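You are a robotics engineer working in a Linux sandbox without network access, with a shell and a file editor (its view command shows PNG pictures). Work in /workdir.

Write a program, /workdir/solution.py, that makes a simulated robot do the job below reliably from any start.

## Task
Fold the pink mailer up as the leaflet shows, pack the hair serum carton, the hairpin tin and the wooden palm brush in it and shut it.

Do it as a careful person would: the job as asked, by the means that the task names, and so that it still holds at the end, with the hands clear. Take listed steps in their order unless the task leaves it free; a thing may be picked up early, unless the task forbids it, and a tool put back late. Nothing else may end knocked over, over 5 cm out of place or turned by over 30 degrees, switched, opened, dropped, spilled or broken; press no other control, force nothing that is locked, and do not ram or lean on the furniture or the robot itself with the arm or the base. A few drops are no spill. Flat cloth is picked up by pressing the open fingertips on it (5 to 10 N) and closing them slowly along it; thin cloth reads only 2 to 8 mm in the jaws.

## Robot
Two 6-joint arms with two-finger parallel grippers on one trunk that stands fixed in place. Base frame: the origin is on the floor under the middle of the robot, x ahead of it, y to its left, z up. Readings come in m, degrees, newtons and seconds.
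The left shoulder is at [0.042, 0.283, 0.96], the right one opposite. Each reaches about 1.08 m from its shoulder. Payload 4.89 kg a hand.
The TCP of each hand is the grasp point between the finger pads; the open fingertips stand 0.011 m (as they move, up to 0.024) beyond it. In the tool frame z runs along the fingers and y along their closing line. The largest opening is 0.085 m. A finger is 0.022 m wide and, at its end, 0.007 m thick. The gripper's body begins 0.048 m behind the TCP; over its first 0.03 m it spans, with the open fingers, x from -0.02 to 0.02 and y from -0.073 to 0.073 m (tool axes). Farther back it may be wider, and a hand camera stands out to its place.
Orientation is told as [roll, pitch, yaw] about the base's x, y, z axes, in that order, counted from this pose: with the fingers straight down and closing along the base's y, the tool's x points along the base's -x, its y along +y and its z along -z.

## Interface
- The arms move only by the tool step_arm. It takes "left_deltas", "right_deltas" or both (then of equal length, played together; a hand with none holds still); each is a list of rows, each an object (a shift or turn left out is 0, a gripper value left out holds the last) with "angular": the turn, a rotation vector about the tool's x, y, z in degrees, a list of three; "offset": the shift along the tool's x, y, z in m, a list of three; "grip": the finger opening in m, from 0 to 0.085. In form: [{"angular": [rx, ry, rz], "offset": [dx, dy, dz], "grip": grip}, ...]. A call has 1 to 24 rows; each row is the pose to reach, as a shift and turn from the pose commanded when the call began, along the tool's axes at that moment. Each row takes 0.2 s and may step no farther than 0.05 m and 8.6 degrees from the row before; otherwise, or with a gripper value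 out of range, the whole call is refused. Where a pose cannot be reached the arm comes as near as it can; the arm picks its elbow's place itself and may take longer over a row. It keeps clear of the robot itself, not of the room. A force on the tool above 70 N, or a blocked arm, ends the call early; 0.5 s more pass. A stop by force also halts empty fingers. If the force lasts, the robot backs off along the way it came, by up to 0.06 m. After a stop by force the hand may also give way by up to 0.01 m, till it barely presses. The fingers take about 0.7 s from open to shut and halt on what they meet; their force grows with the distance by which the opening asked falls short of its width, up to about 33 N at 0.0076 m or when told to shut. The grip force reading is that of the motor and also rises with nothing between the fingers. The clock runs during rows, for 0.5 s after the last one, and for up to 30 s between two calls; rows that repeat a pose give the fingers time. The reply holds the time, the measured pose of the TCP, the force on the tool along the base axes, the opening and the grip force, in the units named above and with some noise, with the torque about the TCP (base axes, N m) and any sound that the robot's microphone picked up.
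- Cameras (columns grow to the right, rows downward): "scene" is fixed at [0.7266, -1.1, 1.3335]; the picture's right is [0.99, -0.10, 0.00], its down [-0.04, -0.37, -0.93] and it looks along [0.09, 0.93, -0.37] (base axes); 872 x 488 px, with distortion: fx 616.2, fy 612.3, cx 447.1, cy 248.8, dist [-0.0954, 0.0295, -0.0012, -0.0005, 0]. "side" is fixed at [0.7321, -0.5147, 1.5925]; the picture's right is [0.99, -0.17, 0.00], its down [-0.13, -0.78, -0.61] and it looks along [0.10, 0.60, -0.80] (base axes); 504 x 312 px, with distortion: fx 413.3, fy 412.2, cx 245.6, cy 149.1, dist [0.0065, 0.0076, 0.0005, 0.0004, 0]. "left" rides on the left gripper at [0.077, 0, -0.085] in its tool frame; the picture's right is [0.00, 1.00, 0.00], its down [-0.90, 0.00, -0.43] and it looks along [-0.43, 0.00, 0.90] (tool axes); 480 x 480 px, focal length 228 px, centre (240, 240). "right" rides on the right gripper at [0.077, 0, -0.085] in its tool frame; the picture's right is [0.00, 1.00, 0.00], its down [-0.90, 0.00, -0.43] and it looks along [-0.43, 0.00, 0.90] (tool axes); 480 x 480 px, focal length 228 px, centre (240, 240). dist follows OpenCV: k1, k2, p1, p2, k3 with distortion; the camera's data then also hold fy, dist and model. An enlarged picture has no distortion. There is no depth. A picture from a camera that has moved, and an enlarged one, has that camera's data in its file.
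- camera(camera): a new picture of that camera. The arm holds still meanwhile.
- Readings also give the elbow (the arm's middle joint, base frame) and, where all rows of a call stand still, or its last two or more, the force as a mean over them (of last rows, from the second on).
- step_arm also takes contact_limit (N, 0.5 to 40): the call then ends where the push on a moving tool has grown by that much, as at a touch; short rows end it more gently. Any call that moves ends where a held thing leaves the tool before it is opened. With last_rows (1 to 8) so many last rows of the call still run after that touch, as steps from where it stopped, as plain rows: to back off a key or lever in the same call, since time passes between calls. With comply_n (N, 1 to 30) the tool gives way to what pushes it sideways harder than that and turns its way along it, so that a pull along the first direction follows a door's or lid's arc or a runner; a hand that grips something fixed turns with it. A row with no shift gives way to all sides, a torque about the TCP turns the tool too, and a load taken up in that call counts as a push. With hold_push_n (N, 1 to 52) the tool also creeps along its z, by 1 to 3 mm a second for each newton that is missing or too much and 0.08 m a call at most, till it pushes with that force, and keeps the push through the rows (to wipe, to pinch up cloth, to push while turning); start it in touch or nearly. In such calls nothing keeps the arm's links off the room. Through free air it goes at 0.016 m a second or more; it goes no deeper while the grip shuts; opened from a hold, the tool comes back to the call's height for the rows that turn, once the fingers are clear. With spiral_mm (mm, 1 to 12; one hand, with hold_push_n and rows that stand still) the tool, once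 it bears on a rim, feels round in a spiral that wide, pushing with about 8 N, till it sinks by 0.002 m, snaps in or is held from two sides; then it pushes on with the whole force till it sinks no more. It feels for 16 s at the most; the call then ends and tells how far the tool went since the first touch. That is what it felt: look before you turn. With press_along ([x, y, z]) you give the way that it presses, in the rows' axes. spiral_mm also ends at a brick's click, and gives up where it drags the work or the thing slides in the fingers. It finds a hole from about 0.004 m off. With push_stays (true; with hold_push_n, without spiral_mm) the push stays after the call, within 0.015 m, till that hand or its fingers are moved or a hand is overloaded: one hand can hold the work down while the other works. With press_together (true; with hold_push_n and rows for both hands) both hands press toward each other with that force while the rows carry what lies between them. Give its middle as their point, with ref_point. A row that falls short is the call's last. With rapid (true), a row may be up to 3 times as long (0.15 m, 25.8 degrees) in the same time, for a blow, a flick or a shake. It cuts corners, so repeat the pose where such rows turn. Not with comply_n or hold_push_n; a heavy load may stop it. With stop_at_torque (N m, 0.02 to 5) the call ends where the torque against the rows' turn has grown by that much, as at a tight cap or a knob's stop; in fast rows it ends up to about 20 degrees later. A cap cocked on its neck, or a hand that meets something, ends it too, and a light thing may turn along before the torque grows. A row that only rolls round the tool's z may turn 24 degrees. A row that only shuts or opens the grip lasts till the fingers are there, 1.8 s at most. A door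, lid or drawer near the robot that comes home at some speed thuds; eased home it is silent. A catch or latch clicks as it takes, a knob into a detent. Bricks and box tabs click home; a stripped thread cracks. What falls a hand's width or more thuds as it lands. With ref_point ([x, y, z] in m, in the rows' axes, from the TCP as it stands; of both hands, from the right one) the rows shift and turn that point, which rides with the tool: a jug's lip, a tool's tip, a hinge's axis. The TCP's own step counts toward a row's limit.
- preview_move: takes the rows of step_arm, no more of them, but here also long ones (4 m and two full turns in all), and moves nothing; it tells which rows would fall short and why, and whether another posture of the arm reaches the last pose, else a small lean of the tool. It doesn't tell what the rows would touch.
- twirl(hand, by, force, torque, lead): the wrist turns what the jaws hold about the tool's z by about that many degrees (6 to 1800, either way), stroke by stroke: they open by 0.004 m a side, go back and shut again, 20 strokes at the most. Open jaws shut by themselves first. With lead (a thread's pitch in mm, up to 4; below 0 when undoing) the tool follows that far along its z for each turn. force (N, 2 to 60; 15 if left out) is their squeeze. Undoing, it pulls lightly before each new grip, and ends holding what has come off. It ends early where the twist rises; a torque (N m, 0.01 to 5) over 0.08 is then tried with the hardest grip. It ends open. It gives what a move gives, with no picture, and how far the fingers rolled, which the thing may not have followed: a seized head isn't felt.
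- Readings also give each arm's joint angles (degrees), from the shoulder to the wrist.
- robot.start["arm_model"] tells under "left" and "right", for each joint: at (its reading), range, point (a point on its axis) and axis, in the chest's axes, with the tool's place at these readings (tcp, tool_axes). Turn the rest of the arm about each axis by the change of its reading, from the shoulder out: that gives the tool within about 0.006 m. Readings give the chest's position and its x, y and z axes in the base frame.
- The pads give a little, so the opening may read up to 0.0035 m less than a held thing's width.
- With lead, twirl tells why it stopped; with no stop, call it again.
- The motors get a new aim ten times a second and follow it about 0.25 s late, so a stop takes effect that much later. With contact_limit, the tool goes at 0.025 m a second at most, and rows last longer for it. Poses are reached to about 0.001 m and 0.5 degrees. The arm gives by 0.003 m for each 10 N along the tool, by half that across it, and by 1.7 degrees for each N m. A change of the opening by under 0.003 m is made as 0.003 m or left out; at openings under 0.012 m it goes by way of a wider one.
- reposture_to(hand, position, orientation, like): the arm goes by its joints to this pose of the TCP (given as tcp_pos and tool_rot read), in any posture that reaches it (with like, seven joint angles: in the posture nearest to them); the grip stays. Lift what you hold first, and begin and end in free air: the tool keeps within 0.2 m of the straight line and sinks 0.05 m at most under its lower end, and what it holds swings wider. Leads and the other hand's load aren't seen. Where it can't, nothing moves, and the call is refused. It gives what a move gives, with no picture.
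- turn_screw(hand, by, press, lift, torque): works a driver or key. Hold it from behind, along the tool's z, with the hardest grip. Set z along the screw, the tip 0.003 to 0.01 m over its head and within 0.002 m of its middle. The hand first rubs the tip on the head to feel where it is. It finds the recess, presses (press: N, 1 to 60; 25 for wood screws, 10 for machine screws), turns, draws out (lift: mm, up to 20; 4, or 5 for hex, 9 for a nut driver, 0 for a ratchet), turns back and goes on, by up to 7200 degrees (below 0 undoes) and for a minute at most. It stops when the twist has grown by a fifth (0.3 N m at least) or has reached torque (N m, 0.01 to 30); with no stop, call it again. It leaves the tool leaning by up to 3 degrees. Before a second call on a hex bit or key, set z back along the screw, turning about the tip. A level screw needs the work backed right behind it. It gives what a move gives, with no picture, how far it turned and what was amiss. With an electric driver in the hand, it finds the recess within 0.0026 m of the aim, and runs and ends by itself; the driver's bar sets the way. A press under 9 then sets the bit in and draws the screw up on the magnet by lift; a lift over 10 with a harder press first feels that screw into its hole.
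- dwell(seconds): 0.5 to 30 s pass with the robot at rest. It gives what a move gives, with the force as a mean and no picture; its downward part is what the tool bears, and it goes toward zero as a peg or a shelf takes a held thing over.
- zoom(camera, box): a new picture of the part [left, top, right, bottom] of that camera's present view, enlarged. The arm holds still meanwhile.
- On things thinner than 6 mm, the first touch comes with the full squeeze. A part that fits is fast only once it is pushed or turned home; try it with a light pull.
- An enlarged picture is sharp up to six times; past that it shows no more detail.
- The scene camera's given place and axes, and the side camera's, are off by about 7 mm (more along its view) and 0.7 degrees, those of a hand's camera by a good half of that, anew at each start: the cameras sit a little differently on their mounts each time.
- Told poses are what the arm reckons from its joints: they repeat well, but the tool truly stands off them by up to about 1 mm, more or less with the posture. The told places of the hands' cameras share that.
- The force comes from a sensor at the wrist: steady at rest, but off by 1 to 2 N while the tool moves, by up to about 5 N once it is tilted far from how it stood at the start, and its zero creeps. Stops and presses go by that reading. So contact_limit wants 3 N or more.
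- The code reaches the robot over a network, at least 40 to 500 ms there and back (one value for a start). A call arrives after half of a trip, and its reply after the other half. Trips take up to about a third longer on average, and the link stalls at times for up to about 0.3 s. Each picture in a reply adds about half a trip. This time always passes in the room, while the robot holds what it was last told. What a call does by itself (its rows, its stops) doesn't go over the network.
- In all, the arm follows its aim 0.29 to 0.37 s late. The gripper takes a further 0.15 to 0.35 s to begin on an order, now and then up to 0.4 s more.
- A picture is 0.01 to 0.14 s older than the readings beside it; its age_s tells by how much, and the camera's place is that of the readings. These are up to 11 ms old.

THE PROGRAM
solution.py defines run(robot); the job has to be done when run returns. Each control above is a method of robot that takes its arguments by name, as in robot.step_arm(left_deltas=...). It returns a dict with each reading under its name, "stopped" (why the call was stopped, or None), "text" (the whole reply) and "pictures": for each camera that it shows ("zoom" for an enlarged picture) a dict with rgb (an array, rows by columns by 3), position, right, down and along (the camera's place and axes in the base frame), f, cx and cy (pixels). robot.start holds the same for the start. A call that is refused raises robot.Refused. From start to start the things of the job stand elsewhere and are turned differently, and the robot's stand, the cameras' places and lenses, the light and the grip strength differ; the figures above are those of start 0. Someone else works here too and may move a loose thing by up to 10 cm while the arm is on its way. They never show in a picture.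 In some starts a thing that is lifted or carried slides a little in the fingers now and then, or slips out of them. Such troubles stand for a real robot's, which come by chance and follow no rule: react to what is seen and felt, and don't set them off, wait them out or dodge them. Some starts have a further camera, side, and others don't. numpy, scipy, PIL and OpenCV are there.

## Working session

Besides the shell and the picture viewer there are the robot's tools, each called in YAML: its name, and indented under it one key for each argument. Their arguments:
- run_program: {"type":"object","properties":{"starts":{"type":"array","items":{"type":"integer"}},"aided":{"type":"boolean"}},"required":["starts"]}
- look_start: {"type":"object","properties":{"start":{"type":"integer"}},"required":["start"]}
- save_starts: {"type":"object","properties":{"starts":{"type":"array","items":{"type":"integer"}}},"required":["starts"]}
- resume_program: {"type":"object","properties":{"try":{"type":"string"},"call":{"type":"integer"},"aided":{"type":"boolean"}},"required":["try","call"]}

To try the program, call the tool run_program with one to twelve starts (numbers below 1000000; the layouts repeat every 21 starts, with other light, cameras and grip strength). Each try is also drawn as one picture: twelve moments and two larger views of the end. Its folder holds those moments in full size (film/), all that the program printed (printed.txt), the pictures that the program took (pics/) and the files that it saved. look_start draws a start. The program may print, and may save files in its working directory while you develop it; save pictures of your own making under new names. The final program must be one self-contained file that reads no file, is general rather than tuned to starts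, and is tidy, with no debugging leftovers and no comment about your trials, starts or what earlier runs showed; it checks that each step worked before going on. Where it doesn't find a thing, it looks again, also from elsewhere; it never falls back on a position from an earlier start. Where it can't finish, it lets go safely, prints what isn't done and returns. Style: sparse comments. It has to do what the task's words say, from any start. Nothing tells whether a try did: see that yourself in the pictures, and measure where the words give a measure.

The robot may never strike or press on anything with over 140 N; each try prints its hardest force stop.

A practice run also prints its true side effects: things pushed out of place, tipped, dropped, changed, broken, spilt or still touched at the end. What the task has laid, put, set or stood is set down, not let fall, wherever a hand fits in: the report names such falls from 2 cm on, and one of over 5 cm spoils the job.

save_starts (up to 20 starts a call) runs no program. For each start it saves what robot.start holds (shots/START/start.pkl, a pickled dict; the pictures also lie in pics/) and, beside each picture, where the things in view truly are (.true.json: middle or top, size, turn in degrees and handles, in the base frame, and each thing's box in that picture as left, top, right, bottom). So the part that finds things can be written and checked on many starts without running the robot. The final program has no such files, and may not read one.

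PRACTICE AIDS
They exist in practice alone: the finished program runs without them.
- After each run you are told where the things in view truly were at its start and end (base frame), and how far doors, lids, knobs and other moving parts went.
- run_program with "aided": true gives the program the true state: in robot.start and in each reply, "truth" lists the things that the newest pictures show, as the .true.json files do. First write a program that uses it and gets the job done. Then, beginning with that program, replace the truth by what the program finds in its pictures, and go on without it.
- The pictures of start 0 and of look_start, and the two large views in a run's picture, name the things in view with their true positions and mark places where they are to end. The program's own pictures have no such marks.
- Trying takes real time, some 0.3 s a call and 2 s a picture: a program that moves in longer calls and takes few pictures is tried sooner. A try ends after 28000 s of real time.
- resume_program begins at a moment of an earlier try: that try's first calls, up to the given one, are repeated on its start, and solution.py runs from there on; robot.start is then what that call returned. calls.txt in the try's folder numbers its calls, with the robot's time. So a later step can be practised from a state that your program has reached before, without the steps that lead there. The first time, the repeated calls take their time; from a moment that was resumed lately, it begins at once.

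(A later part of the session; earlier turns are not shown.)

```bash
cd /workdir && cat src/d_job.py
```

```text
# ---- The job.

PARKED = {'left': (np.array([0.5, 0.42, 1.02]), DOWN, None), 'right': (np.array([0.5, -0.3, 1.02]), DOWN, None)}
# (lean, heading, roll) of a hand that looks
LOOKOUTS = {'left': [(28, -105, 90), (25, -30, 30), (8, -60, 60)],
            'right': [(35, 100, -80), (38, 45, -45), (48, 70, -60)]}
ROLLED = {'left': [(25, -80, 0), (20, -25, 25), (10, -40, 110)],
          'right': [(35, 85, 0), (35, 45, -45), (35, 50, -115)]}
GRAZING = [(35, 100, -80), (68, 95, -90), (62, 55, -70)]
WIDE, CLOSE = [70, 10, 410, 350], [110, 125, 370, 385]
RAKED, ACROSS = rot(Y, -32) @ DOWN, rot(Z, 90) @ DOWN
LID_HINGE, LID = np.array([0.0515, 0, 0.071]), 0.0995
BOARD = TABLE + 0.008
# (room between the open fingers and the good, share of its length by which they are off its middle)
GRIPS = [(0.026, 0), (0.012, 0), (0.014, 0.2), (0.014, -0.2), (0.014, 0.4), (0.014, -0.4)]


def heading(angle):
    """The lid's direction, or the tuck's, at this many degrees from upright toward the front wall."""
    return np.array([-sind(angle), 0, cosd(angle)])


def sideways(s, angle, tilt):
    """Fingers pointing in from side s, closing across a flap that stands at angle."""
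    z = -s * Y * cosd(tilt) - heading(angle) * sind(tilt)
    x = heading(angle) * cosd(tilt) - s * Y * sind(tilt)
    return np.column_stack([x, np.cross(z, x), z])


def leaning(angle, lean=58):
    """Fingers pointing in and down from the right, their tips in line along heading(angle)."""
    z = Y * sind(lean) - Z * cosd(lean)
    return tool(z, heading(angle) - Y * (heading(angle) @ z) / z[1])


class Job:
    def __init__(self, robot):
        self.robot, self.arms = robot, Arms(robot)
        self.move = self.arms.move
        self.errors = {hand: np.zeros(6) for hand in SIDE}
        self.tints = {hand: np.zeros(2) for hand in SIDE}
        self.box, self.seen, self.loose = None, FLAT, set()
        self.holds = {hand: None for hand in SIDE}
        self.latched, self.packed, self.taken = set(), [], None
        self.tries = 0

    @property
    def frame(self):
        return Frame(self.box['x'], self.box['y'], self.box['yaw'])

    # Looking.

    def picture(self, hand, window=WIDE):
        self.arms.settle(hand)
        picture = self.robot.zoom(camera=hand, box=window)['pictures']['zoom']
        return View(picture, hand, self.errors[hand], self.tints[hand])

    def view(self, hand, target, lookout, distance, window=WIDE):
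        self.move(hand, looking(target, *lookout, distance), hold=1)
        return self.picture(hand, window)

    def park(self, hand):
        p, R, _ = self.arms.aim[hand]
        if np.linalg.norm(p - PARKED[hand][0]) > 0.01:
            self.move(hand, within(hand, (p + max(0.95 - p[2], 0) * Z, R, None)), PARKED[hand])

    def survey(self):
        """Finds the flat blank, and uses it to learn how each hand's camera sits and tints."""
        middle = np.array([0.81, 0.18, TABLE]) + [(0, 0, 0), (0, 0.1, 0), (0, -0.1, 0)][self.tries % 3]
        self.park('right')
        views = [self.view('left', middle, lookout, 0.4) for lookout in ROLLED['left'][:2]]
        box = search(views, {**FLAT, 'x': middle[0] - 0.05, 'y': middle[1], 'yaw': 0.0}, (), range(-180, 180, 20))
        if overlap(views, 'mailer', mailer_shape(box)) < 20000:
            raise Setback('the mailer is not in view')
        F = Frame(box['x'], box['y'], wrap(box['yaw']))
        views.append(self.view('left', F.point([0.04, 0, 0]), ROLLED['left'][2], 0.34))
        views.append(self.view('left', F.point([0.05, 0.14, 0]), (15, 0, -50), 0.19))
        self.park('left')
        views += [self.view('right', F.point([0.04, 0, 0]), lookout, 0.4) for lookout in ROLLED['right']]
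        views.append(self.view('right', F.point([0, -0.14, 0]), (15, 50, 20), 0.19))
        self.box = self.calibrate(views, {**box, 'yaw': F.yaw})

    def calibrate(self, views, box):
        tints = {}
        for hand in SIDE:
            own = [view for view in views if view.camera == hand]
            card = [(view.cover(mailer_shape(box)) > 0) & (view.light > 70) for view in own]
            colours = np.concatenate([np.column_stack([v.red[k], v.blue[k]]) for v, k in zip(own, card)])
            tints[hand] = np.median(colours, axis=0) - (0.31, 0.02)
            for view in own:
                view.balance(tints[hand])
        errors = dict(self.errors)
        box = fit(views, box, {'x': 0.02, 'y': 0.02, 'yaw': 5}, errors)
        if min(agreement([view], box)[0] for view in views) < 0.6:
            raise Setback('the pictures of the blank do not agree')
        self.errors, self.tints = errors, tints
        return box

    def expect(self, creases, loose=True):
        self.box.update(creases)
        self.loose = self.loose | set(creases) if loose else self.loose - set(creases)

    def look(self, hand, lookouts=None):
        """Measures where the mailer lies and how its loose creases stand."""
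        if not self.holds[OTHER[hand]]:
            self.park(OTHER[hand])
        corners = np.concatenate(mailer_shape(self.box))
        middle = (corners.min(0) + corners.max(0)) / 2
        middle = (middle + self.frame.point([0, 0, 0.04])) / 2
        distance = 0.3 if len(self.latched) == 2 else 0.36
        loose = sorted(self.loose)
        views = [self.view(hand, middle, lookout, distance) for lookout in lookouts or LOOKOUTS[hand][:2]]
        box = refind(views, self.box, loose)
        if agreement(views, box)[0] < 0.84:
            lagging = [{**box, **{k: self.box[k] + lag * (self.seen[k] - self.box[k]) for k in loose}}
                       for lag in (0.4, 0.8, 1)]
            box = max(box, *(refind(views, guess, loose) for guess in lagging), key=lambda b: agreement(views, b)[0])
        if agreement(views, box)[0] < 0.6:
            views += [self.view(hand, middle, LOOKOUTS[hand][i], distance + 0.06) for i in (2, 0)]
            box = max(refind(views, box, loose), search(views, self.box, loose, range(-45, 46, 15)),
                      key=lambda b: agreement(views, b)[0])
            if agreement(views, box)[0] < 0.5:
                raise Setback('the mailer does not look as it should')
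        self.box, self.seen = box, dict(box)

    def confirm(self, hand):
        """A last glance, from where the hand stands, that the mailer has not been moved."""
        if agreement([self.picture(hand)], self.box, 0.006)[1] > 0.25:
            raise Setback('the mailer has been moved')

    def check(self, crease, low, high):
        if not low <= self.box[crease] <= high:
            raise Setback(f'the {crease} fold stands at {self.box[crease]:.0f} degrees')

    # Holding and carrying the mailer.

    def grasp(self, hand, what, over, shut):
        self.move(hand, shifted(over, 0.075 * Z), hold=1)
        self.confirm(hand)
        self.holds[hand] = what
        if self.move(hand, over, step=0.005, contact_limit=12):
            raise Setback(f'the {hand} hand landed on the mailer')
        self.move(hand, shut, hold=4)
        if not 0.001 < self.arms.width(hand) < 0.014:
            raise Setback(f'the {hand} hand missed the {what}')

    def hold_front(self, hand, lean=25):
        if self.holds[hand] != 'front wall':
            s, F = SIDE[hand], self.frame
            R = rot(X, -lean * s) @ rot(Z, 90 * s) @ DOWN
            over = F.tips([-0.0515 - 0.055 * cosd(self.box['front']), 0.05 * s, 0.04], R)
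            self.grasp(hand, 'front wall', opened(over, 0.05), F.tips([-0.0515, 0.05 * s, 0.04], R))
            self.expect({'front': 90})

    def hold_side(self, hand, height=0.04):
        if self.holds[hand] != 'side':
            s, F = SIDE[hand], self.frame
            shut = F.tips([0.012, 0.095 * s, height], RAKED)
            self.move(hand, F.tips([-0.04, 0.17 * s, 0.17], RAKED, 0.05))
            self.grasp(hand, 'side', opened(shut, 0.05), shut)

    def let_go(self, hand):
        if self.holds[hand] in GOODS:
            self.put_back()
        elif self.holds[hand]:
            R = self.arms.aim[hand][1]
            away = -R[:, 2] if self.holds[hand] == 'flap' else Z
            self.move(hand, (self.arms.pose(hand)[0], R, None))
            self.move(hand, opened(self.arms.aim[hand], 0.045), hold=3)
            self.move(hand, shifted(self.arms.aim[hand], 0.1 * away), step=0.02)
            self.holds[hand] = None

    def is_at(self, x, y, yaw, room=0.008):
        return np.hypot(self.box['x'] - x, self.box['y'] - y) < room and abs(wrap(self.box['yaw'] - yaw)) < 4

    def carry(self, hand, *stations):
        """Slides the held mailer through the stations (x, y, yaw)."""
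        F = self.frame
        p, R = F.axes.T @ (self.arms.pose(hand)[0] - F.origin), F.axes.T @ self.arms.aim[hand][1]
        poses = [(G.point(p), G.axes @ R, None) for G in (Frame(*station) for station in stations)]
        try:
            self.move(hand, *(shifted(pose, 0.001 * Z) for pose in poses), poses[-1],
                      step=0.015, turn=5, hold=1, laden=True)
        finally:
            at, turned, _ = self.arms.pose(hand)
            M = turned @ R.T
            yaw = np.degrees(np.arctan2(M[1, 0], M[0, 0]))
            x, y, _ = at - rot(Z, yaw) @ p
            self.box.update(x=x, y=y, yaw=yaw)

    def swing(self, goal, lean):
        """Turns the blank by its front wall, well away from the goods."""
        self.hold_front('left', lean)
        turns = np.linspace(self.box['yaw'], goal[2], 4)
        self.carry('left', *((x, 0.28, yaw) for x, yaw in zip((0.7, 0.7, 0.69), turns[:3])), goal)

    def bring(self, hand, goal, look=True):
        """Leaves the tray at goal, held by its side in this hand alone."""
        if not self.holds[hand] and not self.holds[OTHER[hand]]:
            self.park(OTHER[hand])
        self.hold_side(hand)
        self.let_go(OTHER[hand])
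        if not self.is_at(*goal):
            self.park(OTHER[hand])
            self.carry(hand, goal)
        if look:
            self.look(OTHER[hand])
        if not self.is_at(*goal, 0.015):
            raise Setback('the mailer slipped')

    # Folding the tray.

    def lift_edge(self, hand, F, edge, out, R, level, force, radius, until):
        """Starts a flap up by friction on its cut edge, then takes it again with the fingertips well below that."""
        def at(angle, gap, height):
            return F.pushing(edge + out * (gap - radius * (1 - cosd(angle))) + height * Z, -out, R)

        way, clear, skim = -F.axes @ out, at(0, 0.007, 0.012), 0.001
        for more in (0, 3, 6):
            # Till they touch the card the fingertips skim high enough to pass the table's edge.
            self.move(hand, clear, at(0, 0.007, level + skim), at(0, 0.003, level + skim), step=0.01, hold=2)
            rest = self.arms.force(hand)
            if not self.arms.press(hand, way, rest, 3, 0.011):
                break
            self.move(hand, shifted(self.arms.aim[hand], -skim * Z))
            self.arms.press(hand, way, rest, force + more, 0.014)
            gap = (at(0, 0, level)[0] - self.arms.aim[hand][0]) @ way
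            self.move(hand, *(at(t, gap * np.interp(t, [20, 55], [1, 0]), level + 0.92 * radius * sind(t))
                              for t in range(4, 49, 4)), hold=3)
            risen = (rest - self.arms.force(hand)) @ way > 2
            self.move(hand, at(0, 0.007, 0.046), step=0.01)
            if risen:
                break
        self.move(hand, clear, *(at(t, 0, max(radius * sind(t) - 0.014, 0.003)) for t in range(10, until + 1, 5)),
                  step=0.01)

    def feel(self, hand, pose):
        """How far the surface under the fingertips lies above where pose expects it."""
        self.move(hand, shifted(pose, 0.008 * Z), hold=1)
        self.arms.settle(hand)
        self.move(hand, shifted(pose, -0.0025 * Z), step=0.004, hold=2)
        height = self.arms.pose(hand)[0][2] - pose[0][2]
        if height > 0.0025:
            raise Setback('something is under the fingers')
        return height

    def fold_front(self):
        if 82 < self.box['front'] < 105:
            return
        F, flat = self.frame, self.box['front'] < 2
        upright = rot(Y, 0.5) @ DOWN

        def holder(s, z):
            return F.pushing(np.array([0.028, 0.02 * s, z]), -Z, rot(X, 45 * s) @ rot(Y, 12) @ DOWN)

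        def wall(angle):
            along, normal = np.array([-cosd(angle), 0, sind(angle)]), np.array([sind(angle), 0, cosd(angle)])
            roll, pitch = np.interp(angle, [90, 155], [0, 25]), np.interp(angle, [90, 110], [-2, -15])
            R = rot(X, -s * roll) @ rot(Y, pitch) @ DOWN
            return F.pushing([-0.0515, 0.04 * s, 0.0015] + 0.05 * along - 0.0015 * normal, normal, R)

        hand = min(SIDE, key=lambda h: max(stretch(h, F.tips([-0.08, 0.04 * SIDE[h], 0], upright)),
                                           stretch(OTHER[h], holder(SIDE[h], 0))))
        s, other = SIDE[hand], OTHER[hand]
        self.park(hand)
        self.move(other, holder(s, 0.16), holder(s, 0.03), hold=1)
        self.move(hand, F.tips([-0.15, 0.1 * s, 0.14], upright), F.tips([-0.135, 0.04 * s, 0.05], upright), hold=1)
        self.confirm(other)
        self.move(other, holder(s, 0.008))
        self.move(other, holder(s, -0.018), step=0.003, hold=2)
        self.confirm(hand)
        self.expect({'front': 90, 'left front ear': -28, 'right front ear': -28})
        level = 0.0
        if flat:
            top = F.tips([-0.095, 0.04 * s, CARD], upright)
            level = self.feel(hand, top) - 0.0002
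            self.move(hand, shifted(top, 0.009 * Z))
        self.lift_edge(hand, F, np.array([-0.12, 0.04 * s, 0]), -X, upright, level, 17, 0.069, 80)
        self.move(hand, *map(wall, range(90, 161, 5)), step=0.01, hold=2)
        self.arms.dwell(8 + 6 * self.tries)
        self.move(hand, *map(wall, range(160, 79, -10)), shifted(wall(75), F.axes @ [-0.03, 0.03 * s, 0.08]))
        self.park(hand)
        self.move(other, holder(s, 0.12), step=0.02)
        self.look('left')
        self.check('front', 78, 108)

    def fold_back(self):
        """The blank is turned so that the back wall's end overhangs the table, where a finger gets under it."""
        if 78 < self.box['back'] < 105:
            return
        goal = (0.675, 0.28, -90)
        if not self.is_at(*goal):
            self.swing(goal, 0)
            self.let_go('left')
            self.look('left')
            if not self.is_at(*goal):
                raise Setback('the mailer slipped')
        F = self.frame

        def holder(z, lean):
            return F.tips([-0.03, 0, z], rot(Y, -lean) @ DOWN, 0.05, (0.011, 0, 0))

        def wall(angle):
            along, normal = np.array([cosd(angle), 0, sind(angle)]), np.array([-sind(angle), 0, cosd(angle)])
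            keys = [0, 45, 90, 135]
            z = unit(lerp(angle, keys, [(-0.15, 1, 0), (-0.32, 1, 0.1), (-0.35, 1, -0.15), (-0.45, 0.5, -1)]))
            x = lerp(angle, keys, [(0, 0, -1), (0.7, 0, -0.7), (1, 0, 0), (1, 0, 0)])
            r, v = lerp(angle, keys, [(0.056, -0.074), (0.056, -0.074), (0.05, -0.074), (0.045, -0.06)])
< truncated lines 311-456 >
...LOSE), name, foot)
            if share < 0.3:
                raise Setback(f'the {name} has been moved')
            off = np.hypot(seen['x'] - item['x'], seen['y'] - item['y'])
            return seen, off < slack and abs(wrap(seen['yaw'] - item['yaw'], 180)) < 14

        for room, share in GRIPS:
            shift = share * good.length
            for _ in range(4):
                self.move('right', within('right', over(BOARD + 0.07, room, 0)), hold=1)
                item, same = sight(BOARD)
                if same:
                    break
            self.move('right', over(BOARD + 0.027, room, shift), hold=2)
            self.move('right', over(TABLE - 0.003, room, shift), step=0.003, contact_limit=4)
            foot = self.arms.pose('right')[0][2] - reach(good.width + room)
            if foot < BOARD + 0.004:
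                break
            self.move('right', shifted(self.arms.aim['right'], 0.015 * Z))
        else:
            raise Setback(f'there is no room for the fingers beside the {name}')
        self.taken = over(foot + good.hold, 0, shift)
        self.move('right', opened(self.taken, good.width + room), step=0.004, hold=1)
        if not sight(foot, 0.009 + abs(shift))[1]:
            raise Setback(f'the {name} has been moved')
        self.move('right', opened(self.taken, good.width - 0.006), hold=4)
        self.holds['right'] = name
        self.move('right', shifted(self.arms.aim['right'], 0.028 * Z), step=0.007, hold=1, laden=True)
        if abs(self.arms.width('right') - good.width + 0.001) > 0.0035:
            raise Setback(f'the {name} is not in the fingers')
        return shift

    def put_back(self):
        """Whatever is still between the fingers is set down where it was taken."""
        width, (p, R, _), home = GOODS[self.holds['right']].width, self.arms.aim['right'], opened(self.taken, None)
        if self.arms.width('right') > width - 0.0045:
            if np.linalg.norm((p - home[0])[:2]) > 0.01:
                way = (p + (home[0][2] + 0.09 - p[2]) * Z, R, None), shifted(home, 0.09 * Z)
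                self.move('right', *(within('right', pose) for pose in way), laden=True)
            self.move('right', shifted(home, 0.025 * Z), step=0.012, hold=1, laden=True)
            self.move('right', home, step=0.003, contact_limit=3, laden=True)
            self.move('right', opened(self.arms.aim['right'], self.arms.width('right') + 0.016), hold=4)
        self.holds['right'] = None

    def look_inside(self, name, level):
        """Where the good lies in the tray, as (u, v); None if it isn't there."""
        F = self.frame
        self.move('right', F.tips([0, 0, 0.11], ACROSS, 0.085), hold=2)
        item, share = spot_good(self.picture('right'), name, TABLE + level)
        u, v, _ = F.axes.T @ ([item['x'], item['y'], TABLE] - F.origin)
        if share > 0.2 and abs(u) < 0.045 and abs(v) < 0.1:
            return u, v

    def centre(self, name, level, u, v):
        """Takes a good that fell in or lies toward a side wall, and sets it down at the middle."""
        F, good, v = self.frame, GOODS[name], np.clip(v, -0.065, 0.065)
        resting = max(level + good.hold, 0.024)

        def at(u, v, z, opening=None):
            return opened(F.tips([u, v, z], ACROSS, good.width + 0.006), opening)

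        self.move('right', at(u, v, 0.11, good.width + 0.012), hold=3)
        self.move('right', at(u, v, resting if abs(v) < 0.036 else 0.024), step=0.004, contact_limit=5)
        self.move('right', opened(self.arms.aim['right'], good.width - 0.006), hold=4)
        self.move('right', at(u, v, resting + 0.016), at(0, 0, resting + 0.016), step=0.005, hold=1)
        self.move('right', at(0, 0, resting - 0.003), step=0.002, contact_limit=3)
        self.move('right', opened(self.arms.aim['right'], good.width + 0.006), hold=4)
        self.move('right', at(0, 0, 0.11), step=0.015)

    def lay_in(self, name, level):
        good, shift, F = GOODS[name], self.pick(name), self.frame

        def held(v, z):
            return opened(F.tips([0, v + shift, z + good.hold], ACROSS, good.width), None)

        # Drawn out of the row lengthwise, it passes over none of the other goods.
        lifted = self.arms.aim['right']
        way = -lifted[1][:, 0]
        clear = within('right', shifted(lifted, way * np.clip((shift - 0.075 - lifted[0][1]) * way[1], 0, 0.11)))
        self.move('right', clear, held(-0.19, 0.036), held(-0.17, 0.088), held(0, 0.088), step=0.02, hold=1, laden=True)
        self.confirm('right')
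        lowest = max(level - 0.003, 0.022 - good.hold)
        self.move('right', held(0, lowest + 0.018), step=0.005, contact_limit=5, laden=True)
        self.move('right', held(0, lowest), step=0.002, contact_limit=3, laden=True)
        if self.arms.pose('right')[0][2] > held(0, lowest + 0.02)[0][2]:
            raise Setback(f'the {name} met something on its way in')
        self.move('right', opened(self.arms.aim['right'], good.width + 0.005), hold=4)
        self.holds['right'] = None
        self.move('right', held(0, 0.11), step=0.015)

    def pack(self, name):
        """The open hand fits in at the middle only, so the goods are stacked there."""
        goal, level = (0.71, 0.12, 8), CARD + sum(GOODS[other].height for other in self.packed)
        if not self.is_at(*goal, 0.03):
            self.bring('left', goal)
        if self.holds['left'] or self.holds['right']:
            self.let_go('left')
            self.let_go('right')
            self.look('right')
        lies = fell_in = self.tries and self.look_inside(name, level)
        if not fell_in:
            self.lay_in(name, level)
            lies = self.look_inside(name, level)
        for _ in range(2):
            if lies and abs(lies[0]) < 0.014 and (fell_in or abs(lies[1]) > 0.02):
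                self.centre(name, level, *lies)
                lies, fell_in = self.look_inside(name, level), False
        if not lies:
            raise Setback(f'the {name} is not seen in the mailer')
        self.packed.append(name)
        self.move('right', self.frame.tips([0, -0.1, 0.17], ACROSS, 0.085))

    # Shutting.

    def fold_tuck(self):
        if self.box['tuck'] > 35:
            return
        self.bring('left', (0.69, 0.11, -8))
        F, lid, now = self.frame, self.box['lid'], self.box['tuck']

        def at(tuck, v=0.06, opening=0.0):
            q = LID_HINGE + LID * heading(lid) + 0.034 * heading(lid + tuck) - v * Y
            return opened(F.tips(q, sideways(-1, lid + tuck, 35)), opening)

        self.move('right', F.tips([0.02, -0.19, 0.18], rot(X, 45) @ rot(Z, -90) @ DOWN, 0.05),
                  at(now, 0.12, 0.05), at(now, 0.06, 0.05))
        self.holds['right'] = 'flap'
        self.move('right', at(now), hold=5)
        self.expect({'tuck': 52})
        self.move('right', *map(at, np.linspace(now, 100, 21)[1:]), hold=3)
        self.move('right', *map(at, np.linspace(100, 52, 11)[1:]), hold=3)
        self.move('right', at(52, 0.06, 0.04), hold=3)
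        self.move('right', at(52, 0.19, 0.04))
        self.holds['right'] = None
        self.look('right')
        self.check('tuck', 35, 85)

    def fold_wing(self, hand):
        s, name = SIDE[hand], hand + ' wing'
        if self.box[name] > 91:
            return
        goal = (0.69, 0.11, -8) if hand == 'right' else (0.7, 0.12, 8)
        if not (self.holds[OTHER[hand]] and self.is_at(*goal, 0.015)):
            self.bring(OTHER[hand], goal)
        F, lid = self.frame, self.box['lid']

        def at(out, ahead, opening=0.07):
            along = np.interp(out, [0, 0.046], [0.06, 0.05])
            q = LID_HINGE + along * heading(lid) + (ahead - opening / 2) * heading(lid + 90) + s * (0.087 + out) * Y
            return F.tips(q, sideways(s, lid, 28), opening, (0.011, 0, 0))

        aside = F.tips([0.02, 0.22 * s, 0.19], rot(X, -45 * s) @ rot(Z, 90 * s) @ DOWN, 0.07)
        self.move(hand, aside, at(0.1, -0.035), at(0.046, -0.035))
        self.expect({name: 95})
        sweep = (0.046, 0.0), (0.041, 0.018), (0.033, 0.03), (0.018, 0.042), (0, 0.045), (-0.018, 0.044), (-0.032, 0.04)
        self.move(hand, *(at(*spot) for spot in sweep), step=0.006, hold=1)
        self.holds[hand] = 'flap'
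        self.move(hand, *(at(-0.032, w - 0.0015, w) for w in (0.04, 0.025, 0.014 - 0.002 * self.tries)), hold=4)
        self.arms.dwell(8 + 5 * self.tries)
        self.move(hand, at(-0.032, 0.043), hold=3)
        self.move(hand, at(0.08, 0.043), step=0.015)
        self.holds[hand] = None
        self.move(hand, aside)
        self.look(hand)
        self.check(name, 90.5, 115)

    def pin(self):
        """A left fingertip bears on the left wall's top, just clear of the wing's way. Gives the unloaded force."""
        def holder(v, z):
            return self.frame.tips([0.01, v, z], rot(X, -65) @ DOWN, 0.025, (0, -0.0125, 0))

        self.move('left', holder(0.2, 0.16), holder(0.12, 0.1), hold=1)
        self.confirm('left')
        rest = self.arms.force('left')
        for v in (0.093, 0.09):
            self.move('left', holder(0.11, 0.087), holder(v, 0.085))
            self.move('left', holder(v, 0.062), step=0.003, hold=2)
            if (self.arms.force('left') - rest)[2] > 12:
                return rest
        raise Setback('the left finger missed the wall')

    def unpin(self):
        up = shifted(self.arms.aim['left'], 0.023 * Z)
        self.move('left', up, shifted(up, self.frame.axes @ [0, 0.085, 0.055]), step=0.01)

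    def reopen(self):
        """A fingertip under the tuck swings the lid back till it rests wide open."""
        F, lid, tuck = self.frame, self.box['lid'], self.box['tuck']

        def under(angle, gap=0.0, v=0.06):
            inward = heading(angle + tuck + 90)
            q = LID_HINGE + LID * heading(angle) + 0.04 * heading(angle + tuck) + gap * inward - v * Y
            return F.pushing(q, -inward, leaning(np.clip(angle + tuck, 25, 90)))

        self.pin()
        self.move('right', F.tips([0.0, -0.2, 0.19], leaning(60, 45)), under(lid, 0.02, 0.14), under(lid, 0.02))
        self.expect({'lid': -37})
        self.move('right', *map(under, np.linspace(lid, -83, 24)), hold=8)
        self.move('right', *map(under, range(-80, -29, 10)), under(-30, 0.015), under(-30, 0.015, 0.16))
        self.unpin()
        self.look('right')
        self.check('lid', -55, -25)

    def shut(self):
        """One finger pushes the lid, the other bends the tuck in till it has passed the front wall."""
        if self.box['lid'] > -25 and (self.box['lid'] < 60 or self.box['tuck'] < 66):
            self.reopen()
        if self.box['lid'] < 60:
            self.fold_wing('left')
            self.fold_tuck()
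            self.fold_wing('right')
            self.bring('left', (0.73, 0.1, 0), look=False)
            self.let_go('left')
        F, lid = self.frame, self.box['lid']

        def push(angle):
            q = LID_HINGE + 0.065 * heading(angle) - 0.0015 * heading(angle + 90) - 0.06 * Y
            return F.pushing(q, heading(angle + 90), leaning(25))

        def wedge(angle, tuck, roll=None, gap=None):
            fold = LID_HINGE + LID * heading(angle)
            on_lid = fold - 0.035 * heading(angle) - 0.0015 * heading(angle + 90)
            on_tuck = fold + 0.035 * heading(angle + tuck) - 0.0015 * heading(angle + tuck + 90)
            roll = angle + tuck / 2 if roll is None else roll
            R = leaning(roll)
            opening = (np.linalg.norm(on_tuck - on_lid) if gap is None else gap) / abs(R[:, 1] @ heading(roll))
            corner = 0.011 * np.sign(R[:, 0] @ heading(roll + 90)), -opening / 2, 0
            return F.tips(on_lid - 0.06 * Y, R, opening, corner)

        rest, level = self.pin(), wedge(90, 90, 90, 0.07)
        self.move('right', F.tips([0.04, -0.2, 0.19], leaning(60, 45)))
        if lid < 60:
            self.move('right', shifted(push(lid - 25), F.axes @ [0, -0.1, 0.03]), push(lid - 25))
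            self.expect({'lid': 10})
            self.move('right', *map(push, np.arange(lid - 20, 30, 6)),
                      *(wedge(30, 52, 25, gap) for gap in (0, 0.015, 0.03, 0.045, 0.063)), hold=2)
            if (self.arms.force('left') - rest)[2] < 8:
                raise Setback('the left finger slid off the wall')
            self.move('right', *(wedge(30 + k, 52 + k * 65 / 15) for k in range(16)), hold=3)
            self.move('right', *(wedge(a, 117) for a in range(47, 64, 2)), hold=1)
            levelling = (115, 0.045), (108, 0.05), (100, 0.06), (90, 0.07)
            self.move('right', *(wedge(63, 117, roll, gap) for roll, gap in levelling), hold=2)
        else:
            self.move('right', shifted(level, 0.06 * Z))
        self.expect({'lid': 90, 'tuck': 90})
        self.move('right', *(wedge(a, 90, 90, 0.07) for a in range(66, 94, 3)), hold=2)
        self.arms.dwell(25)
        self.move('right', shifted(level, 0.02 * Z), shifted(level, [0, -0.08, 0.08]), step=0.01)
        self.unpin()
        self.look('right', GRAZING)
        for crease, low in (('lid', 84), ('tuck', 66), ('left wing', 70), ('right wing', 70)):
            self.check(crease, low, 120)

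    # Going through the steps.

    def withdraw(self):
        for clear in (self.let_go, self.park):
            clear('right')
            clear('left')

    def attempt(self, step, *args):
        for tries in range(5):
            self.tries = tries
            try:
                if tries:
                    self.withdraw()
                    if self.box:
                        self.look('left')
                        self.park('left')
                return step(*args)
            except (Setback, self.robot.Refused) as setback:
                trouble = setback
                print('Setback:', trouble)
        raise GiveUp(trouble)

    def steps(self):
        return [('finding the mailer', self.survey),
                ('the front wall', self.fold_front), ('the back wall', self.fold_back),
                ('the right ears', self.fold_ears, 'right'), ('the left ears', self.fold_ears, 'left'),
                ('the right side', self.fold_side, 'right'), ('the left side', self.fold_side, 'left'),
                *((f'packing the {name}', self.pack, name) for name in GOODS),
                ('the left wing', self.fold_wing, 'left'), ('the tuck', self.fold_tuck),
                ('the right wing', self.fold_wing, 'right'), ('shutting the lid', self.shut)]


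def run(robot):
    job = Job(robot)
    steps = job.steps()
    try:
        while steps:
            job.attempt(*steps[0][1:])
            steps.pop(0)
        print('The mailer is folded, packed and shut.')
    except Exception as trouble:
        print(f'Gave up ({trouble}). Not done:', ', '.join(step[0] for step in steps))
    try:
        job.withdraw()
    except Exception as trouble:
        print('The hands may not be clear:', trouble)
```

```bash
cd /workdir && sed -n 305,460p src/d_job.py
```

```text
        def wall(angle):
            along, normal = np.array([cosd(angle), 0, sind(angle)]), np.array([-sind(angle), 0, cosd(angle)])
            keys = [0, 45, 90, 135]
            z = unit(lerp(angle, keys, [(-0.15, 1, 0), (-0.32, 1, 0.1), (-0.35, 1, -0.15), (-0.45, 0.5, -1)]))
            x = lerp(angle, keys, [(0, 0, -1), (0.7, 0, -0.7), (1, 0, 0), (1, 0, 0)])
            r, v = lerp(angle, keys, [(0.056, -0.074), (0.056, -0.074), (0.05, -0.074), (0.045, -0.06)])
            return F.pushing([0.0515, v, 0.0015] + r * along - 0.0015 * normal, normal, tool(z, np.cross(z, x)))

        self.move('left', F.tips([-0.01, 0, 0.14], DOWN, 0.05), hold=1)
        self.confirm('left')
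        self.move('left', holder(0.008, 0), holder(0.008, 20))
        self.move('left', holder(-0.011, 20), step=0.003, hold=2)
        self.move('right', (np.array([0.5, -0.1, 0.92]), rot(Y, -45) @ DOWN, 0.0))
        way_in = [-0.09, 0, 0.06], [-0.08, 0, -0.02], [0, 0, -0.02], [0, 0, 0]
        self.move('right', *(shifted(wall(0), by) for by in way_in), step=0.03)
        self.expect({'back': 86, 'left back ear': -28, 'right back ear': -28, 'lid': -37})
        self.move('right', *map(wall, range(5, 171, 5)), hold=2)
        self.arms.dwell(8 + 6 * self.tries)
        self.move('right', *map(wall, range(170, 69, -10)), shifted(wall(70), [-0.1, -0.03, 0]),
                  (np.array([0.5, -0.15, 0.95]), DOWN, None))
        self.move('left', holder(0.01, 20), holder(0.01, 5), holder(0.14, 5), step=0.02)
        self.look('left')
        self.check('back', 74, 108)

    def fold_ears(self, hand):
        s, other, goal = SIDE[hand], OTHER[hand], (0.7, 0.21, 0)
        if not self.is_at(*goal, 0.02):
            self.let_go('right')
            self.park('right')
            self.swing(goal, 25)
            self.look('right')
            if not self.is_at(*goal, 0.02):
                raise Setback('the mailer slipped')
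        if not self.holds[other]:
            self.let_go(hand)
            self.move(hand, self.frame.tips([0, 0.24 * s, 0.16], DOWN))
            self.move(other, self.frame.tips([-0.05, -0.12 * s, 0.16], DOWN))
            self.hold_front(other)
        F = self.frame
        out = F.axes @ (s * Y)

        def ear(end, angle, r=0.036, back=0.0):
            inward = -end * X
            along, normal = s * Y * cosd(angle) + inward * sind(angle), inward * cosd(angle) - s * Y * sind(angle)
            R = rot(X, -55 * s) @ rot(Z, 90 * s + 25 * s * end * np.interp(angle, [50, 100], [1, 0])) @ DOWN
            return F.pushing([end * 0.0515, s * 0.095, 0.0185] + r * along - 0.0015 * normal - back * inward, normal, R)

        names = {-1: hand + ' front ear', 1: hand + ' back ear'}
        for end, name in names.items():
            if self.box[name] < 78:
                ready = ear(end, 0, 0.028, 0.045)
                self.move(hand, shifted(ready, 0.07 * out + 0.1 * Z), shifted(ready, 0.05 * out + 0.005 * Z), ready)
                self.move(hand, ear(end, 0, 0.032), *(ear(end, a) for a in range(10, 161, 10)),
                          step=0.01, hold=6 + 15 * self.tries)
                self.move(hand, ear(end, 120), ear(end, 90), shifted(ear(end, 90), 0.09 * out + 0.03 * Z), step=0.02)
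                self.expect({name: 88})
        self.move(hand, shifted(self.arms.aim[hand], 0.08 * Z))
        self.look(hand)
        for name in names.values():
            self.check(name, 76, 112)

    def fold_side(self, hand):
        """Outer wall up, over the ears, inner wall down, till its tab clicks into the base."""
        s, other, first = SIDE[hand], OTHER[hand], not self.latched
        if self.box[hand + ' outer'] > 82 and self.box[hand + ' top'] + self.box[hand + ' inner'] > 160:
            return self.note_latched(hand)
        self.hold_side(other, 0.032)
        self.let_go(hand)
        if first:
            # Pressing the clamped ears down squares the front and back walls.
            self.arms.press(other, -Z, self.arms.force(other), 35, 0.022)
            self.expect({'front': 90, 'back': 90, other + ' front ear': 90, other + ' back ear': 90})
        self.look(hand)
        F, u = self.frame, -0.022
        upright = rot(X, 0.5 * s) @ rot(Z, -90 * s) @ DOWN

        def inner(outer, fold, r, R, u=u):
            lengths, angles = np.array([0.069, 0.007, r]), np.array([outer, outer + 10, outer + fold])
            v, z = 0.098 + lengths @ cosd(angles), 0.0015 + lengths @ sind(angles)
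            normal = np.array([0, -s * sind(outer + fold), cosd(outer + fold)])
            return F.pushing([u, s * v, z] - 0.0015 * normal, normal, R)

        def jaws(outside, z, opening):
            return F.tips([0.03, s * (outside - opening / 2), z], RAKED, opening)

        edge = np.array([u, 0.24 * s, 0])
        beside = F.pushing(edge + 0.006 * s * Y, -s * Y, upright)
        self.move(hand, F.tips([u, 0.26 * s, 0.14], DOWN), shifted(beside, 0.08 * Z))
        level = self.feel(hand, beside) - 0.0002
        self.expect({f'{hand} {name}': 90 for name in ('outer', 'top', 'inner')})
        self.lift_edge(hand, F, edge, s * Y, upright, level, 9, 0.069, 60)
        # Pushed from below, with its folds still open, the strip rises as a whole.
        sweep = [(0, 60, 0.042, 20), (0, 60, 0.035, 35), *((a, 60, 0.032, 35) for a in range(10, 61, 10)),
                 (70, 60, 0.032, 25), (80, 62, 0.034, 15), (90, 65, 0.038, 5), (90, 85, 0.047, 0)]
        self.move(hand, *(inner(*shape, rot(X, -s * tilt) @ upright) for *shape, tilt in sweep), step=0.008, hold=1)
        self.move(hand, inner(90, 85, 0.047, DOWN, -0.005), inner(90, 85, 0.047, RAKED, 0.025), step=0.01)
        self.move(hand, *(jaws(0.048 + w, 0.091, w) for w in (0.02, 0.04, 0.06)), hold=2)
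        if first:
            self.move(other, (self.arms.pose(other)[0] - 0.003 * Z, self.arms.aim[other][1], None))
        self.holds[hand] = 'side'
        self.move(hand, jaws(0.108, 0.065, 0.06), jaws(0.104, 0.062, 0.048), *[jaws(0.102, 0.06, 0.036)] * 2,
                  jaws(0.102, 0.038, 0.036), step=0.004, hold=1)
        self.move(hand, *(jaws(0.1003, 0.035, w) for w in (0.03, 0.022, 0.015, 0.012)), step=0.003, hold=2)
        self.move(hand, opened(self.arms.aim[hand], 0.0), hold=3)
        if not 0.007 < self.arms.width(hand) < 0.016:
            raise Setback(f'the {hand} side wall is not between the fingers')
        self.let_go(other)
        self.move(hand, opened(self.arms.aim[hand], 0.013), hold=3)
        self.move(hand, opened(jaws(0.1003, 0.019, 0.012), None), step=0.003, hold=2)
        self.latch(hand)
        self.note_latched(hand)

    def note_latched(self, hand):
        self.latched.add(hand)
        self.expect({f'{hand} {name}': 90 for name in ('outer', 'top', 'inner', 'front ear', 'back ear')}, loose=False)
        self.expect({'front': 90, 'back': 90}, loose=False)

    def latch(self, hand):
        """The fingers, just snug, keep the tab over its slot while the palm bears on the wall's top."""
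        self.arms.heard, rest, start = '', self.arms.force(hand), self.arms.aim[hand]
        for opening in (0.0093, 0.0085, 0.01, 0.009, 0.0097):
            self.move(hand, opened(start, None), step=0.004)
            for width in (0.0, opening):
                self.move(hand, opened(start, width), hold=3)
            for force in (20, 30, 40, 48):
                self.arms.press(hand, -Z, rest, force, 0.02)
                if 'click' in self.arms.heard:
                    self.arms.press(hand, -Z, rest, 37, 0.012)
                    self.move(hand, (self.arms.pose(hand)[0] - 0.002 * Z, start[1], 0.0), hold=3)
                    return
        raise Setback(f'the {hand} tab did not click')

    # Packing.

    def find(self, name):
        for x, y, lookout, distance in ((0.81, -0.17, (0, 0, 90), 0.32), (0.81, -0.17, (25, 0, 0), 0.34),
                                        (0.78, 0.0, (20, 90, 0), 0.34), (0.8, -0.33, (15, 0, 0), 0.34)):
            item, share = spot_good(self.view('right', np.array([x, y, TABLE]), lookout, distance), name, BOARD)
            if share > 0.35:
                return item
        raise Setback(f'the {name} is not in view')

    def pick(self, name):
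        """Lifts the good, and gives how far along it from its middle it is held."""
        good, item = GOODS[name], self.find(name)

        def over(z, room, shift):
            F = Frame(item['x'], item['y'], wrap(item['yaw'] + 30, 180) - 30)
            return F.tips([0, shift, z - TABLE], ACROSS, good.width + room)

        def sight(foot, slack=0.009):
            seen, share = spot_good(self.picture('right', CLOSE), name, foot)
            if share < 0.3:
                raise Setback(f'the {name} has been moved')
            off = np.hypot(seen['x'] - item['x'], seen['y'] - item['y'])
            return seen, off < slack and abs(wrap(seen['yaw'] - item['yaw'], 180)) < 14
```

```bash
cd /workdir && ls | head -50; ls runs 2>/dev/null | tail -30; cat dev/build.py; cat dev/brief.sh dev/last.sh
```

```text
dev
pics
runs
shots
solution.py
src
src_057
start0
057_start60
057_start61
057_start62
058_start100
058_start101
058_start102
058_start103
058_start104
058_start105
058_start106
058_start107
058_start108
058_start109
059_start103
060_start103
060_start109
060_start110
060_start111
060_start112
060_start113
060_start114
060_start115
060_start116
060_start117
061_start109
061_start110
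061_start114
061_start115
061_start45
061_start48
"""build.py [final | FROM RUN] [upto=N]"""
import sys, glob, pickle
src = ''.join(open(f).read() for f in sorted(glob.glob('/workdir/src/*.py')))
a = [x for x in sys.argv[1:] if '=' not in x]; o = dict(x.split('=', 1) for x in sys.argv[1:] if '=' in x)
lines = src.split('\n')
def ln(text): return next(i + 1 for i, l in enumerate(lines) if text in l)
trace = [tuple(ln(t) for t in part.split('..')) for part in o['trace'].split(';;')] if 'trace' in o else []
if a != ['final']:
    state = open(f'/workdir/runs/{a[1]}/state{a[0]}.pkl', 'rb').read() if a else None
    if state: print('resume at call', pickle.loads(state)['n'])
    src += f"\n_FROM = {a[0] if a else 0}; _UPTO = {o.get('upto', 99)}; _STATE = {state!r}\n_TRACE = {trace!r}; _CAMS = {o.get('cams', [('scene', [330, 170, 770, 416])])}; _FILTER = {o.get('filter', '').split(',')!r}\n" + open('/workdir/dev/hook.py').read()
if 'patch' in o: src += f"\n_ARG = {o.get('arg')}\n" + open('/workdir/dev/' + o['patch'] + '.py').read()
open('/workdir/solution.py', 'w').write(src)
#!/bin/bash
# brief.sh [N runs]: only what is unusual
for d in $(ls -dtr /workdir/runs/* | tail -${1:-1}); do echo "##### $d"; grep -v -E '^(Setback|The mailer|Gave up)' $d/printed.txt | tail -12
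python3 - $d <<'PY'
import sys,re
L=open(sys.argv[1]+'/log.txt').read().split('\n'); step=''; shown=None; last=''
for l in L:
    if l.startswith('=='): step=l; continue
    odd = l.startswith('>>>') or 'confirm' in l or ('heard' in l and 'click' not in l) or 'reach' in l or 'stopped' in l and 'held thing' not in l
    m=re.search(r'ag=([\d.]+)/(\d) d=\(([-\d.]+),([-\d.]+),([-\d.]+)\)',l)
    if m and (float(m[1])<0.78 or max(abs(float(m[i])) for i in (3,4))>2.5 or abs(float(m[5]))>1.5): odd=True
    if any(abs(int(a)-int(b))>8 for a,b in re.findall(r'=(-?\d+)/(-?\d+) ?',re.sub(r'ag=\S+','',l))): odd=True
    m=re.search(r'sh=([\d.]+) d=\(([-\d.]+),([-\d.]+),([-\d.]+)\).*tilt=(\d+)',l)
    if m and (float(m[1])<0.45 or max(abs(float(m[i])) for i in (2,3))>3 or abs(float(m[4]))>6 or int(m[5])>3): odd=True
    if 'click' in l: print('   click', re.search(r'F=\[.*?\] w=\S+',l)[0], end=';')
    if odd:
        if shown!=step: print('\n'+step); shown=step
        if l.startswith('>>> Setback') and last and 'look' in last: print('  (prev)'+last[:190])
        print(l[:190]); last=''
    else: last=l
print()
PY
done
#!/bin/bash
# last.sh [N runs] [width]
for d in $(ls -dtr /workdir/runs/* | tail -${1:-1}); do echo "##### $d"; grep -v -E '^(Setback|The mailer|Gave up)' $d/printed.txt | tail -12; cut -c1-${2:-200} $d/log.txt; done
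```

```bash
cd /workdir && cat dev/hook.py | head -120; for r in 060_start110 061_start48 061_start110 060_start103; do echo "#### $r"; awk '/^== /{n++} n==2' runs/$r/all.txt | cut -c1-170 | sed -n 8,34p; done
```

```text
# ======== development hook (not part of the final program)
import pickle as _pk, sys as _sys, time as _time, os as _os
_LOG = open('log.txt', 'w'); _print = print; _S = {'n': 0, 'truth': {}, 'views': [], 'looks': 0, 't': 0}
def _log(*a): _LOG.write(' '.join(str(x) for x in a) + '\n'); _LOG.flush()
def print(*a): _log('>>>', *a); _print(*a)
_NAMES = {'front wall': 'front', 'back wall': 'back', 'lid': 'lid', 'tuck flap': 'tuck'}
for _s in SIDE:
    _NAMES.update({f'{_s} {a}': f'{_s} {b}' for a, b in (('front ear', 'front ear'), ('back ear', 'back ear'), ('outer wall', 'outer'), ('wall top', 'top'), ('inner wall', 'inner'), ('lid wing', 'wing'))})
def _short(n): return ''.join(w[0] for w in n.split()) if ' ' in n else n[:2]
class _Proxy:
    def __init__(s, robot): s._r = robot; s.start = robot.start; s.Refused = robot.Refused
    def __getattr__(s, name):
        f = getattr(s._r, name)
        def call(**k):
            r = f(**k); _S['n'] += 1; _S['t'] = r.get('time_s', _S['t'])
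            if name == 'zoom':
                for t in r.get('truth') or []: _S['truth'][t['name'].replace('pink mailer ', '')] = t
            else:
                fr = _sys._getframe(1)
                while fr and fr.f_code.co_name in ('move', '_split', '_drop', 'dwell', 'call', 'view', 'park', 'press'): fr = fr.f_back
                extra = [l for l in r['text'].split('\n') if l and not l.startswith(('left_', 'right_', 'time_s', 'chest', 'left joints', 'right joints', 'stopped in', 'stops so far'))]
                h = 'left' if 'left_deltas' in k else 'right'; F = np.round(r[h + '_ft_force']).astype(int)
                line = f"   [{_S['n']}] {fr.f_code.co_name}:{fr.f_lineno} {h[0]} F={F} w={r[h + '_grip_width'] * 1000:.1f} z={(r[h + '_tcp_pos'][2] - .74) * 1000:.1f} o={np.round(r[OTHER[h] + '_ft_force']).astype(int)} {(r['stopped'] or '')[:70]} {';'.join(extra)[:120]}"
                if any(a <= fr.f_lineno <= b for a, b in _TRACE):
                    T = {}
                    for cam, box in _CAMS:
                        q = s._r.zoom(camera=cam, box=box); _S['n'] += 1
                        T.update({t['name'].replace('pink mailer ', ''): t for t in q.get('truth') or []})
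                    line += ' | ' + ' '.join(f"{_short(_NAMES[n])}={t['now']:.1f}" for n, t in sorted(T.items()) if n in _NAMES and any(w in _NAMES[n] for w in _FILTER))
                    if 'pink mailer' in T: line += f" m={np.round(np.array(T['pink mailer']['centre']) * 1000, 1)}"
                    _log(line)
                _ALL.write(line + '\n'); _ALL.flush()
                if extra or r['stopped'] and 'held thing' not in r['stopped'] and 'contact_limit' not in k: _log(line)
            return r
        return call
_ALL = open('all.txt', 'w')
def _compare(job, tag):
    T = _S['truth']; b = job.box; s = ''
    if 'pink mailer' in T:
        m = T['pink mailer']; s = f"d=({(b['x'] - m['centre'][0]) * 1000:.1f},{(b['y'] - m['centre'][1]) * 1000:.1f},{wrap(b['yaw'] - m['yaw'] - 90, 180):.1f})"
    tr = {_NAMES[n]: t['now'] for n, t in T.items() if n in _NAMES}
    for n in FLAT:
        if n in job.loose or n in tr and abs(tr[n] - b[n]) > 5: s += f" {_short(n)}={b[n]:.0f}" + (f"/{tr[n]:.0f}" if n in tr else '')
    a = agreement(_S['views'], b) if _S['views'] else (0, 0)
    _log(f"  [{_S['n']}] {tag} ({b['x']:.3f},{b['y']:.3f},{b['yaw']:.0f}) ag={a[0]:.2f}/{len(_S['views'])} {s}")
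_picture = Job.picture
_settle = Arms.settle
def _set(self, hand):
    d = (self.pose(hand)[0] - self.aim[hand][0]) * 1000; a = Rotation.from_matrix(self.pose(hand)[1] @ self.aim[hand][1].T).as_rotvec(degrees=True)
    _ALL.write(f'drift {hand[0]} {np.round(d, 1)} {np.linalg.norm(d):.1f} {np.linalg.norm(a):.2f}\n'); _settle(self, hand)
Arms.settle = _set
def _pic(self, hand, window=WIDE):
    v = _picture(self, hand, window); _S['views'].append(v); return v
Job.picture = _pic
def _dump(job, before, tag):
    _S['looks'] += 1
    _pk.dump({'tag': tag, 'before': before, 'box': job.box, 'loose': job.loose, 'truth': _S['truth'], 'errors': job.errors, 'tints': job.tints,
              'views': [(v.camera, v.told, v.f, v.centre) for v in _S['views']]}, open(f"look{_S['looks']:02d}.pkl", 'wb'))
def _wrap(name):
    f = getattr(Job, name)
    def g(self, *a):
        _S['truth'] = {}; _S['views'] = []; before = dict(self.box or {})
        try: return f(self, *a)
        finally:
            if self.box:
                if name == 'confirm':
                    ag = agreement(_S['views'], self.box, 0.006); _ALL.write(f'confirm {ag}\n')
                    if ag[1] > 0.13 or ag[0] < 0.4: _log(f"  [{_S['n']}] confirm {a} {ag[0]:.2f} {ag[1]:.2f}")
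                else: _compare(self, name + ''.join(' ' + x[0] for x in a[:1]))
                _dump(self, before, name)
    setattr(Job, name, g)
for _n in ('look', 'survey', 'confirm'): _wrap(_n)
_spot = spot_good; _GN = {'carton': 'hair serum carton', 'tin': 'hairpin tin', 'brush': 'wooden palm brush'}
def spot_good(view, name, foot):
    it, sh = _spot(view, name, foot); t = _S['truth'].get(_GN[name])
    _log(f"  [{_S['n']}] {name} ({it['x']:.3f},{it['y']:.3f},{it['yaw']:.0f}) sh={sh:.2f}" + (f" d=({(it['x'] - t['centre'][0]) * 1000:.0f},{(it['y'] - t['centre'][1]) * 1000:.0f},{wrap(it['yaw'] - t['yaw'] - 90, 180):.0f}) z={t['foot_top_z']} tilt={t['tilt']}" if t else ''))
    return it, sh
_attempt = Job.attempt; _KEEP = ('errors', 'tints', 'box', 'seen', 'loose', 'holds', 'latched', 'packed')
def _att(self, step, *a):
    i = _S['step'] = _S.get('step', -1) + 1
    if i < _FROM: return
    if i > _UPTO: raise GiveUp('dev stop')
    if i == _FROM and _STATE:
        d = _pk.loads(_STATE); _S['n'] = d['n']; self.arms.aim = d['aim'] or self.arms.aim; self.__dict__.update({k: d[k] for k in _KEEP if k in d})
        self.arms.dwell(0.5)
        self.packed = list(self.packed)
        if not d['aim']: self.withdraw(); self.look('left'); self.park('left')
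        if 'seen' not in d: self.seen = dict(self.box)
    if i: self.arms.dwell(0.5) if 'left_tcp_pos' not in self.arms.reply else 0
    _pk.dump({'n': _S['n'], 'aim': self.arms.aim, **{k: getattr(self, k) for k in _KEEP}}, open(f'state{i}.pkl', 'wb'))
    _log(f"== {i} {step.__name__} {' '.join(a)} call {_S['n']} t={_S['t']:.0f}")
    return _attempt(self, step, *a)
Job.attempt = _att
_init = Arms.__init__
def _ini(self, robot):
    if 'left_tcp_pos' not in robot.start: robot.start = robot.dwell(seconds=0.5)
    _init(self, robot)
Arms.__init__ = _ini
_run = run
def run(robot): _run(_Proxy(robot))
_move = Arms.move
def _split(self, hand, *poses, **k):
    no = _sys._getframe(1).f_lineno
    if len(poses) > 1 and any(a <= no <= b for a, b in _TRACE):
        for p in poses: r = _move(self, hand, p, **{**k, 'hold': max(1, k.get('hold', 0) if p is poses[-1] else 1)})
        return r
    return _move(self, hand, *poses, **k)
Arms.move = _split
#### 060_start110
#### 061_start48
#### 061_start110
#### 060_start103
```

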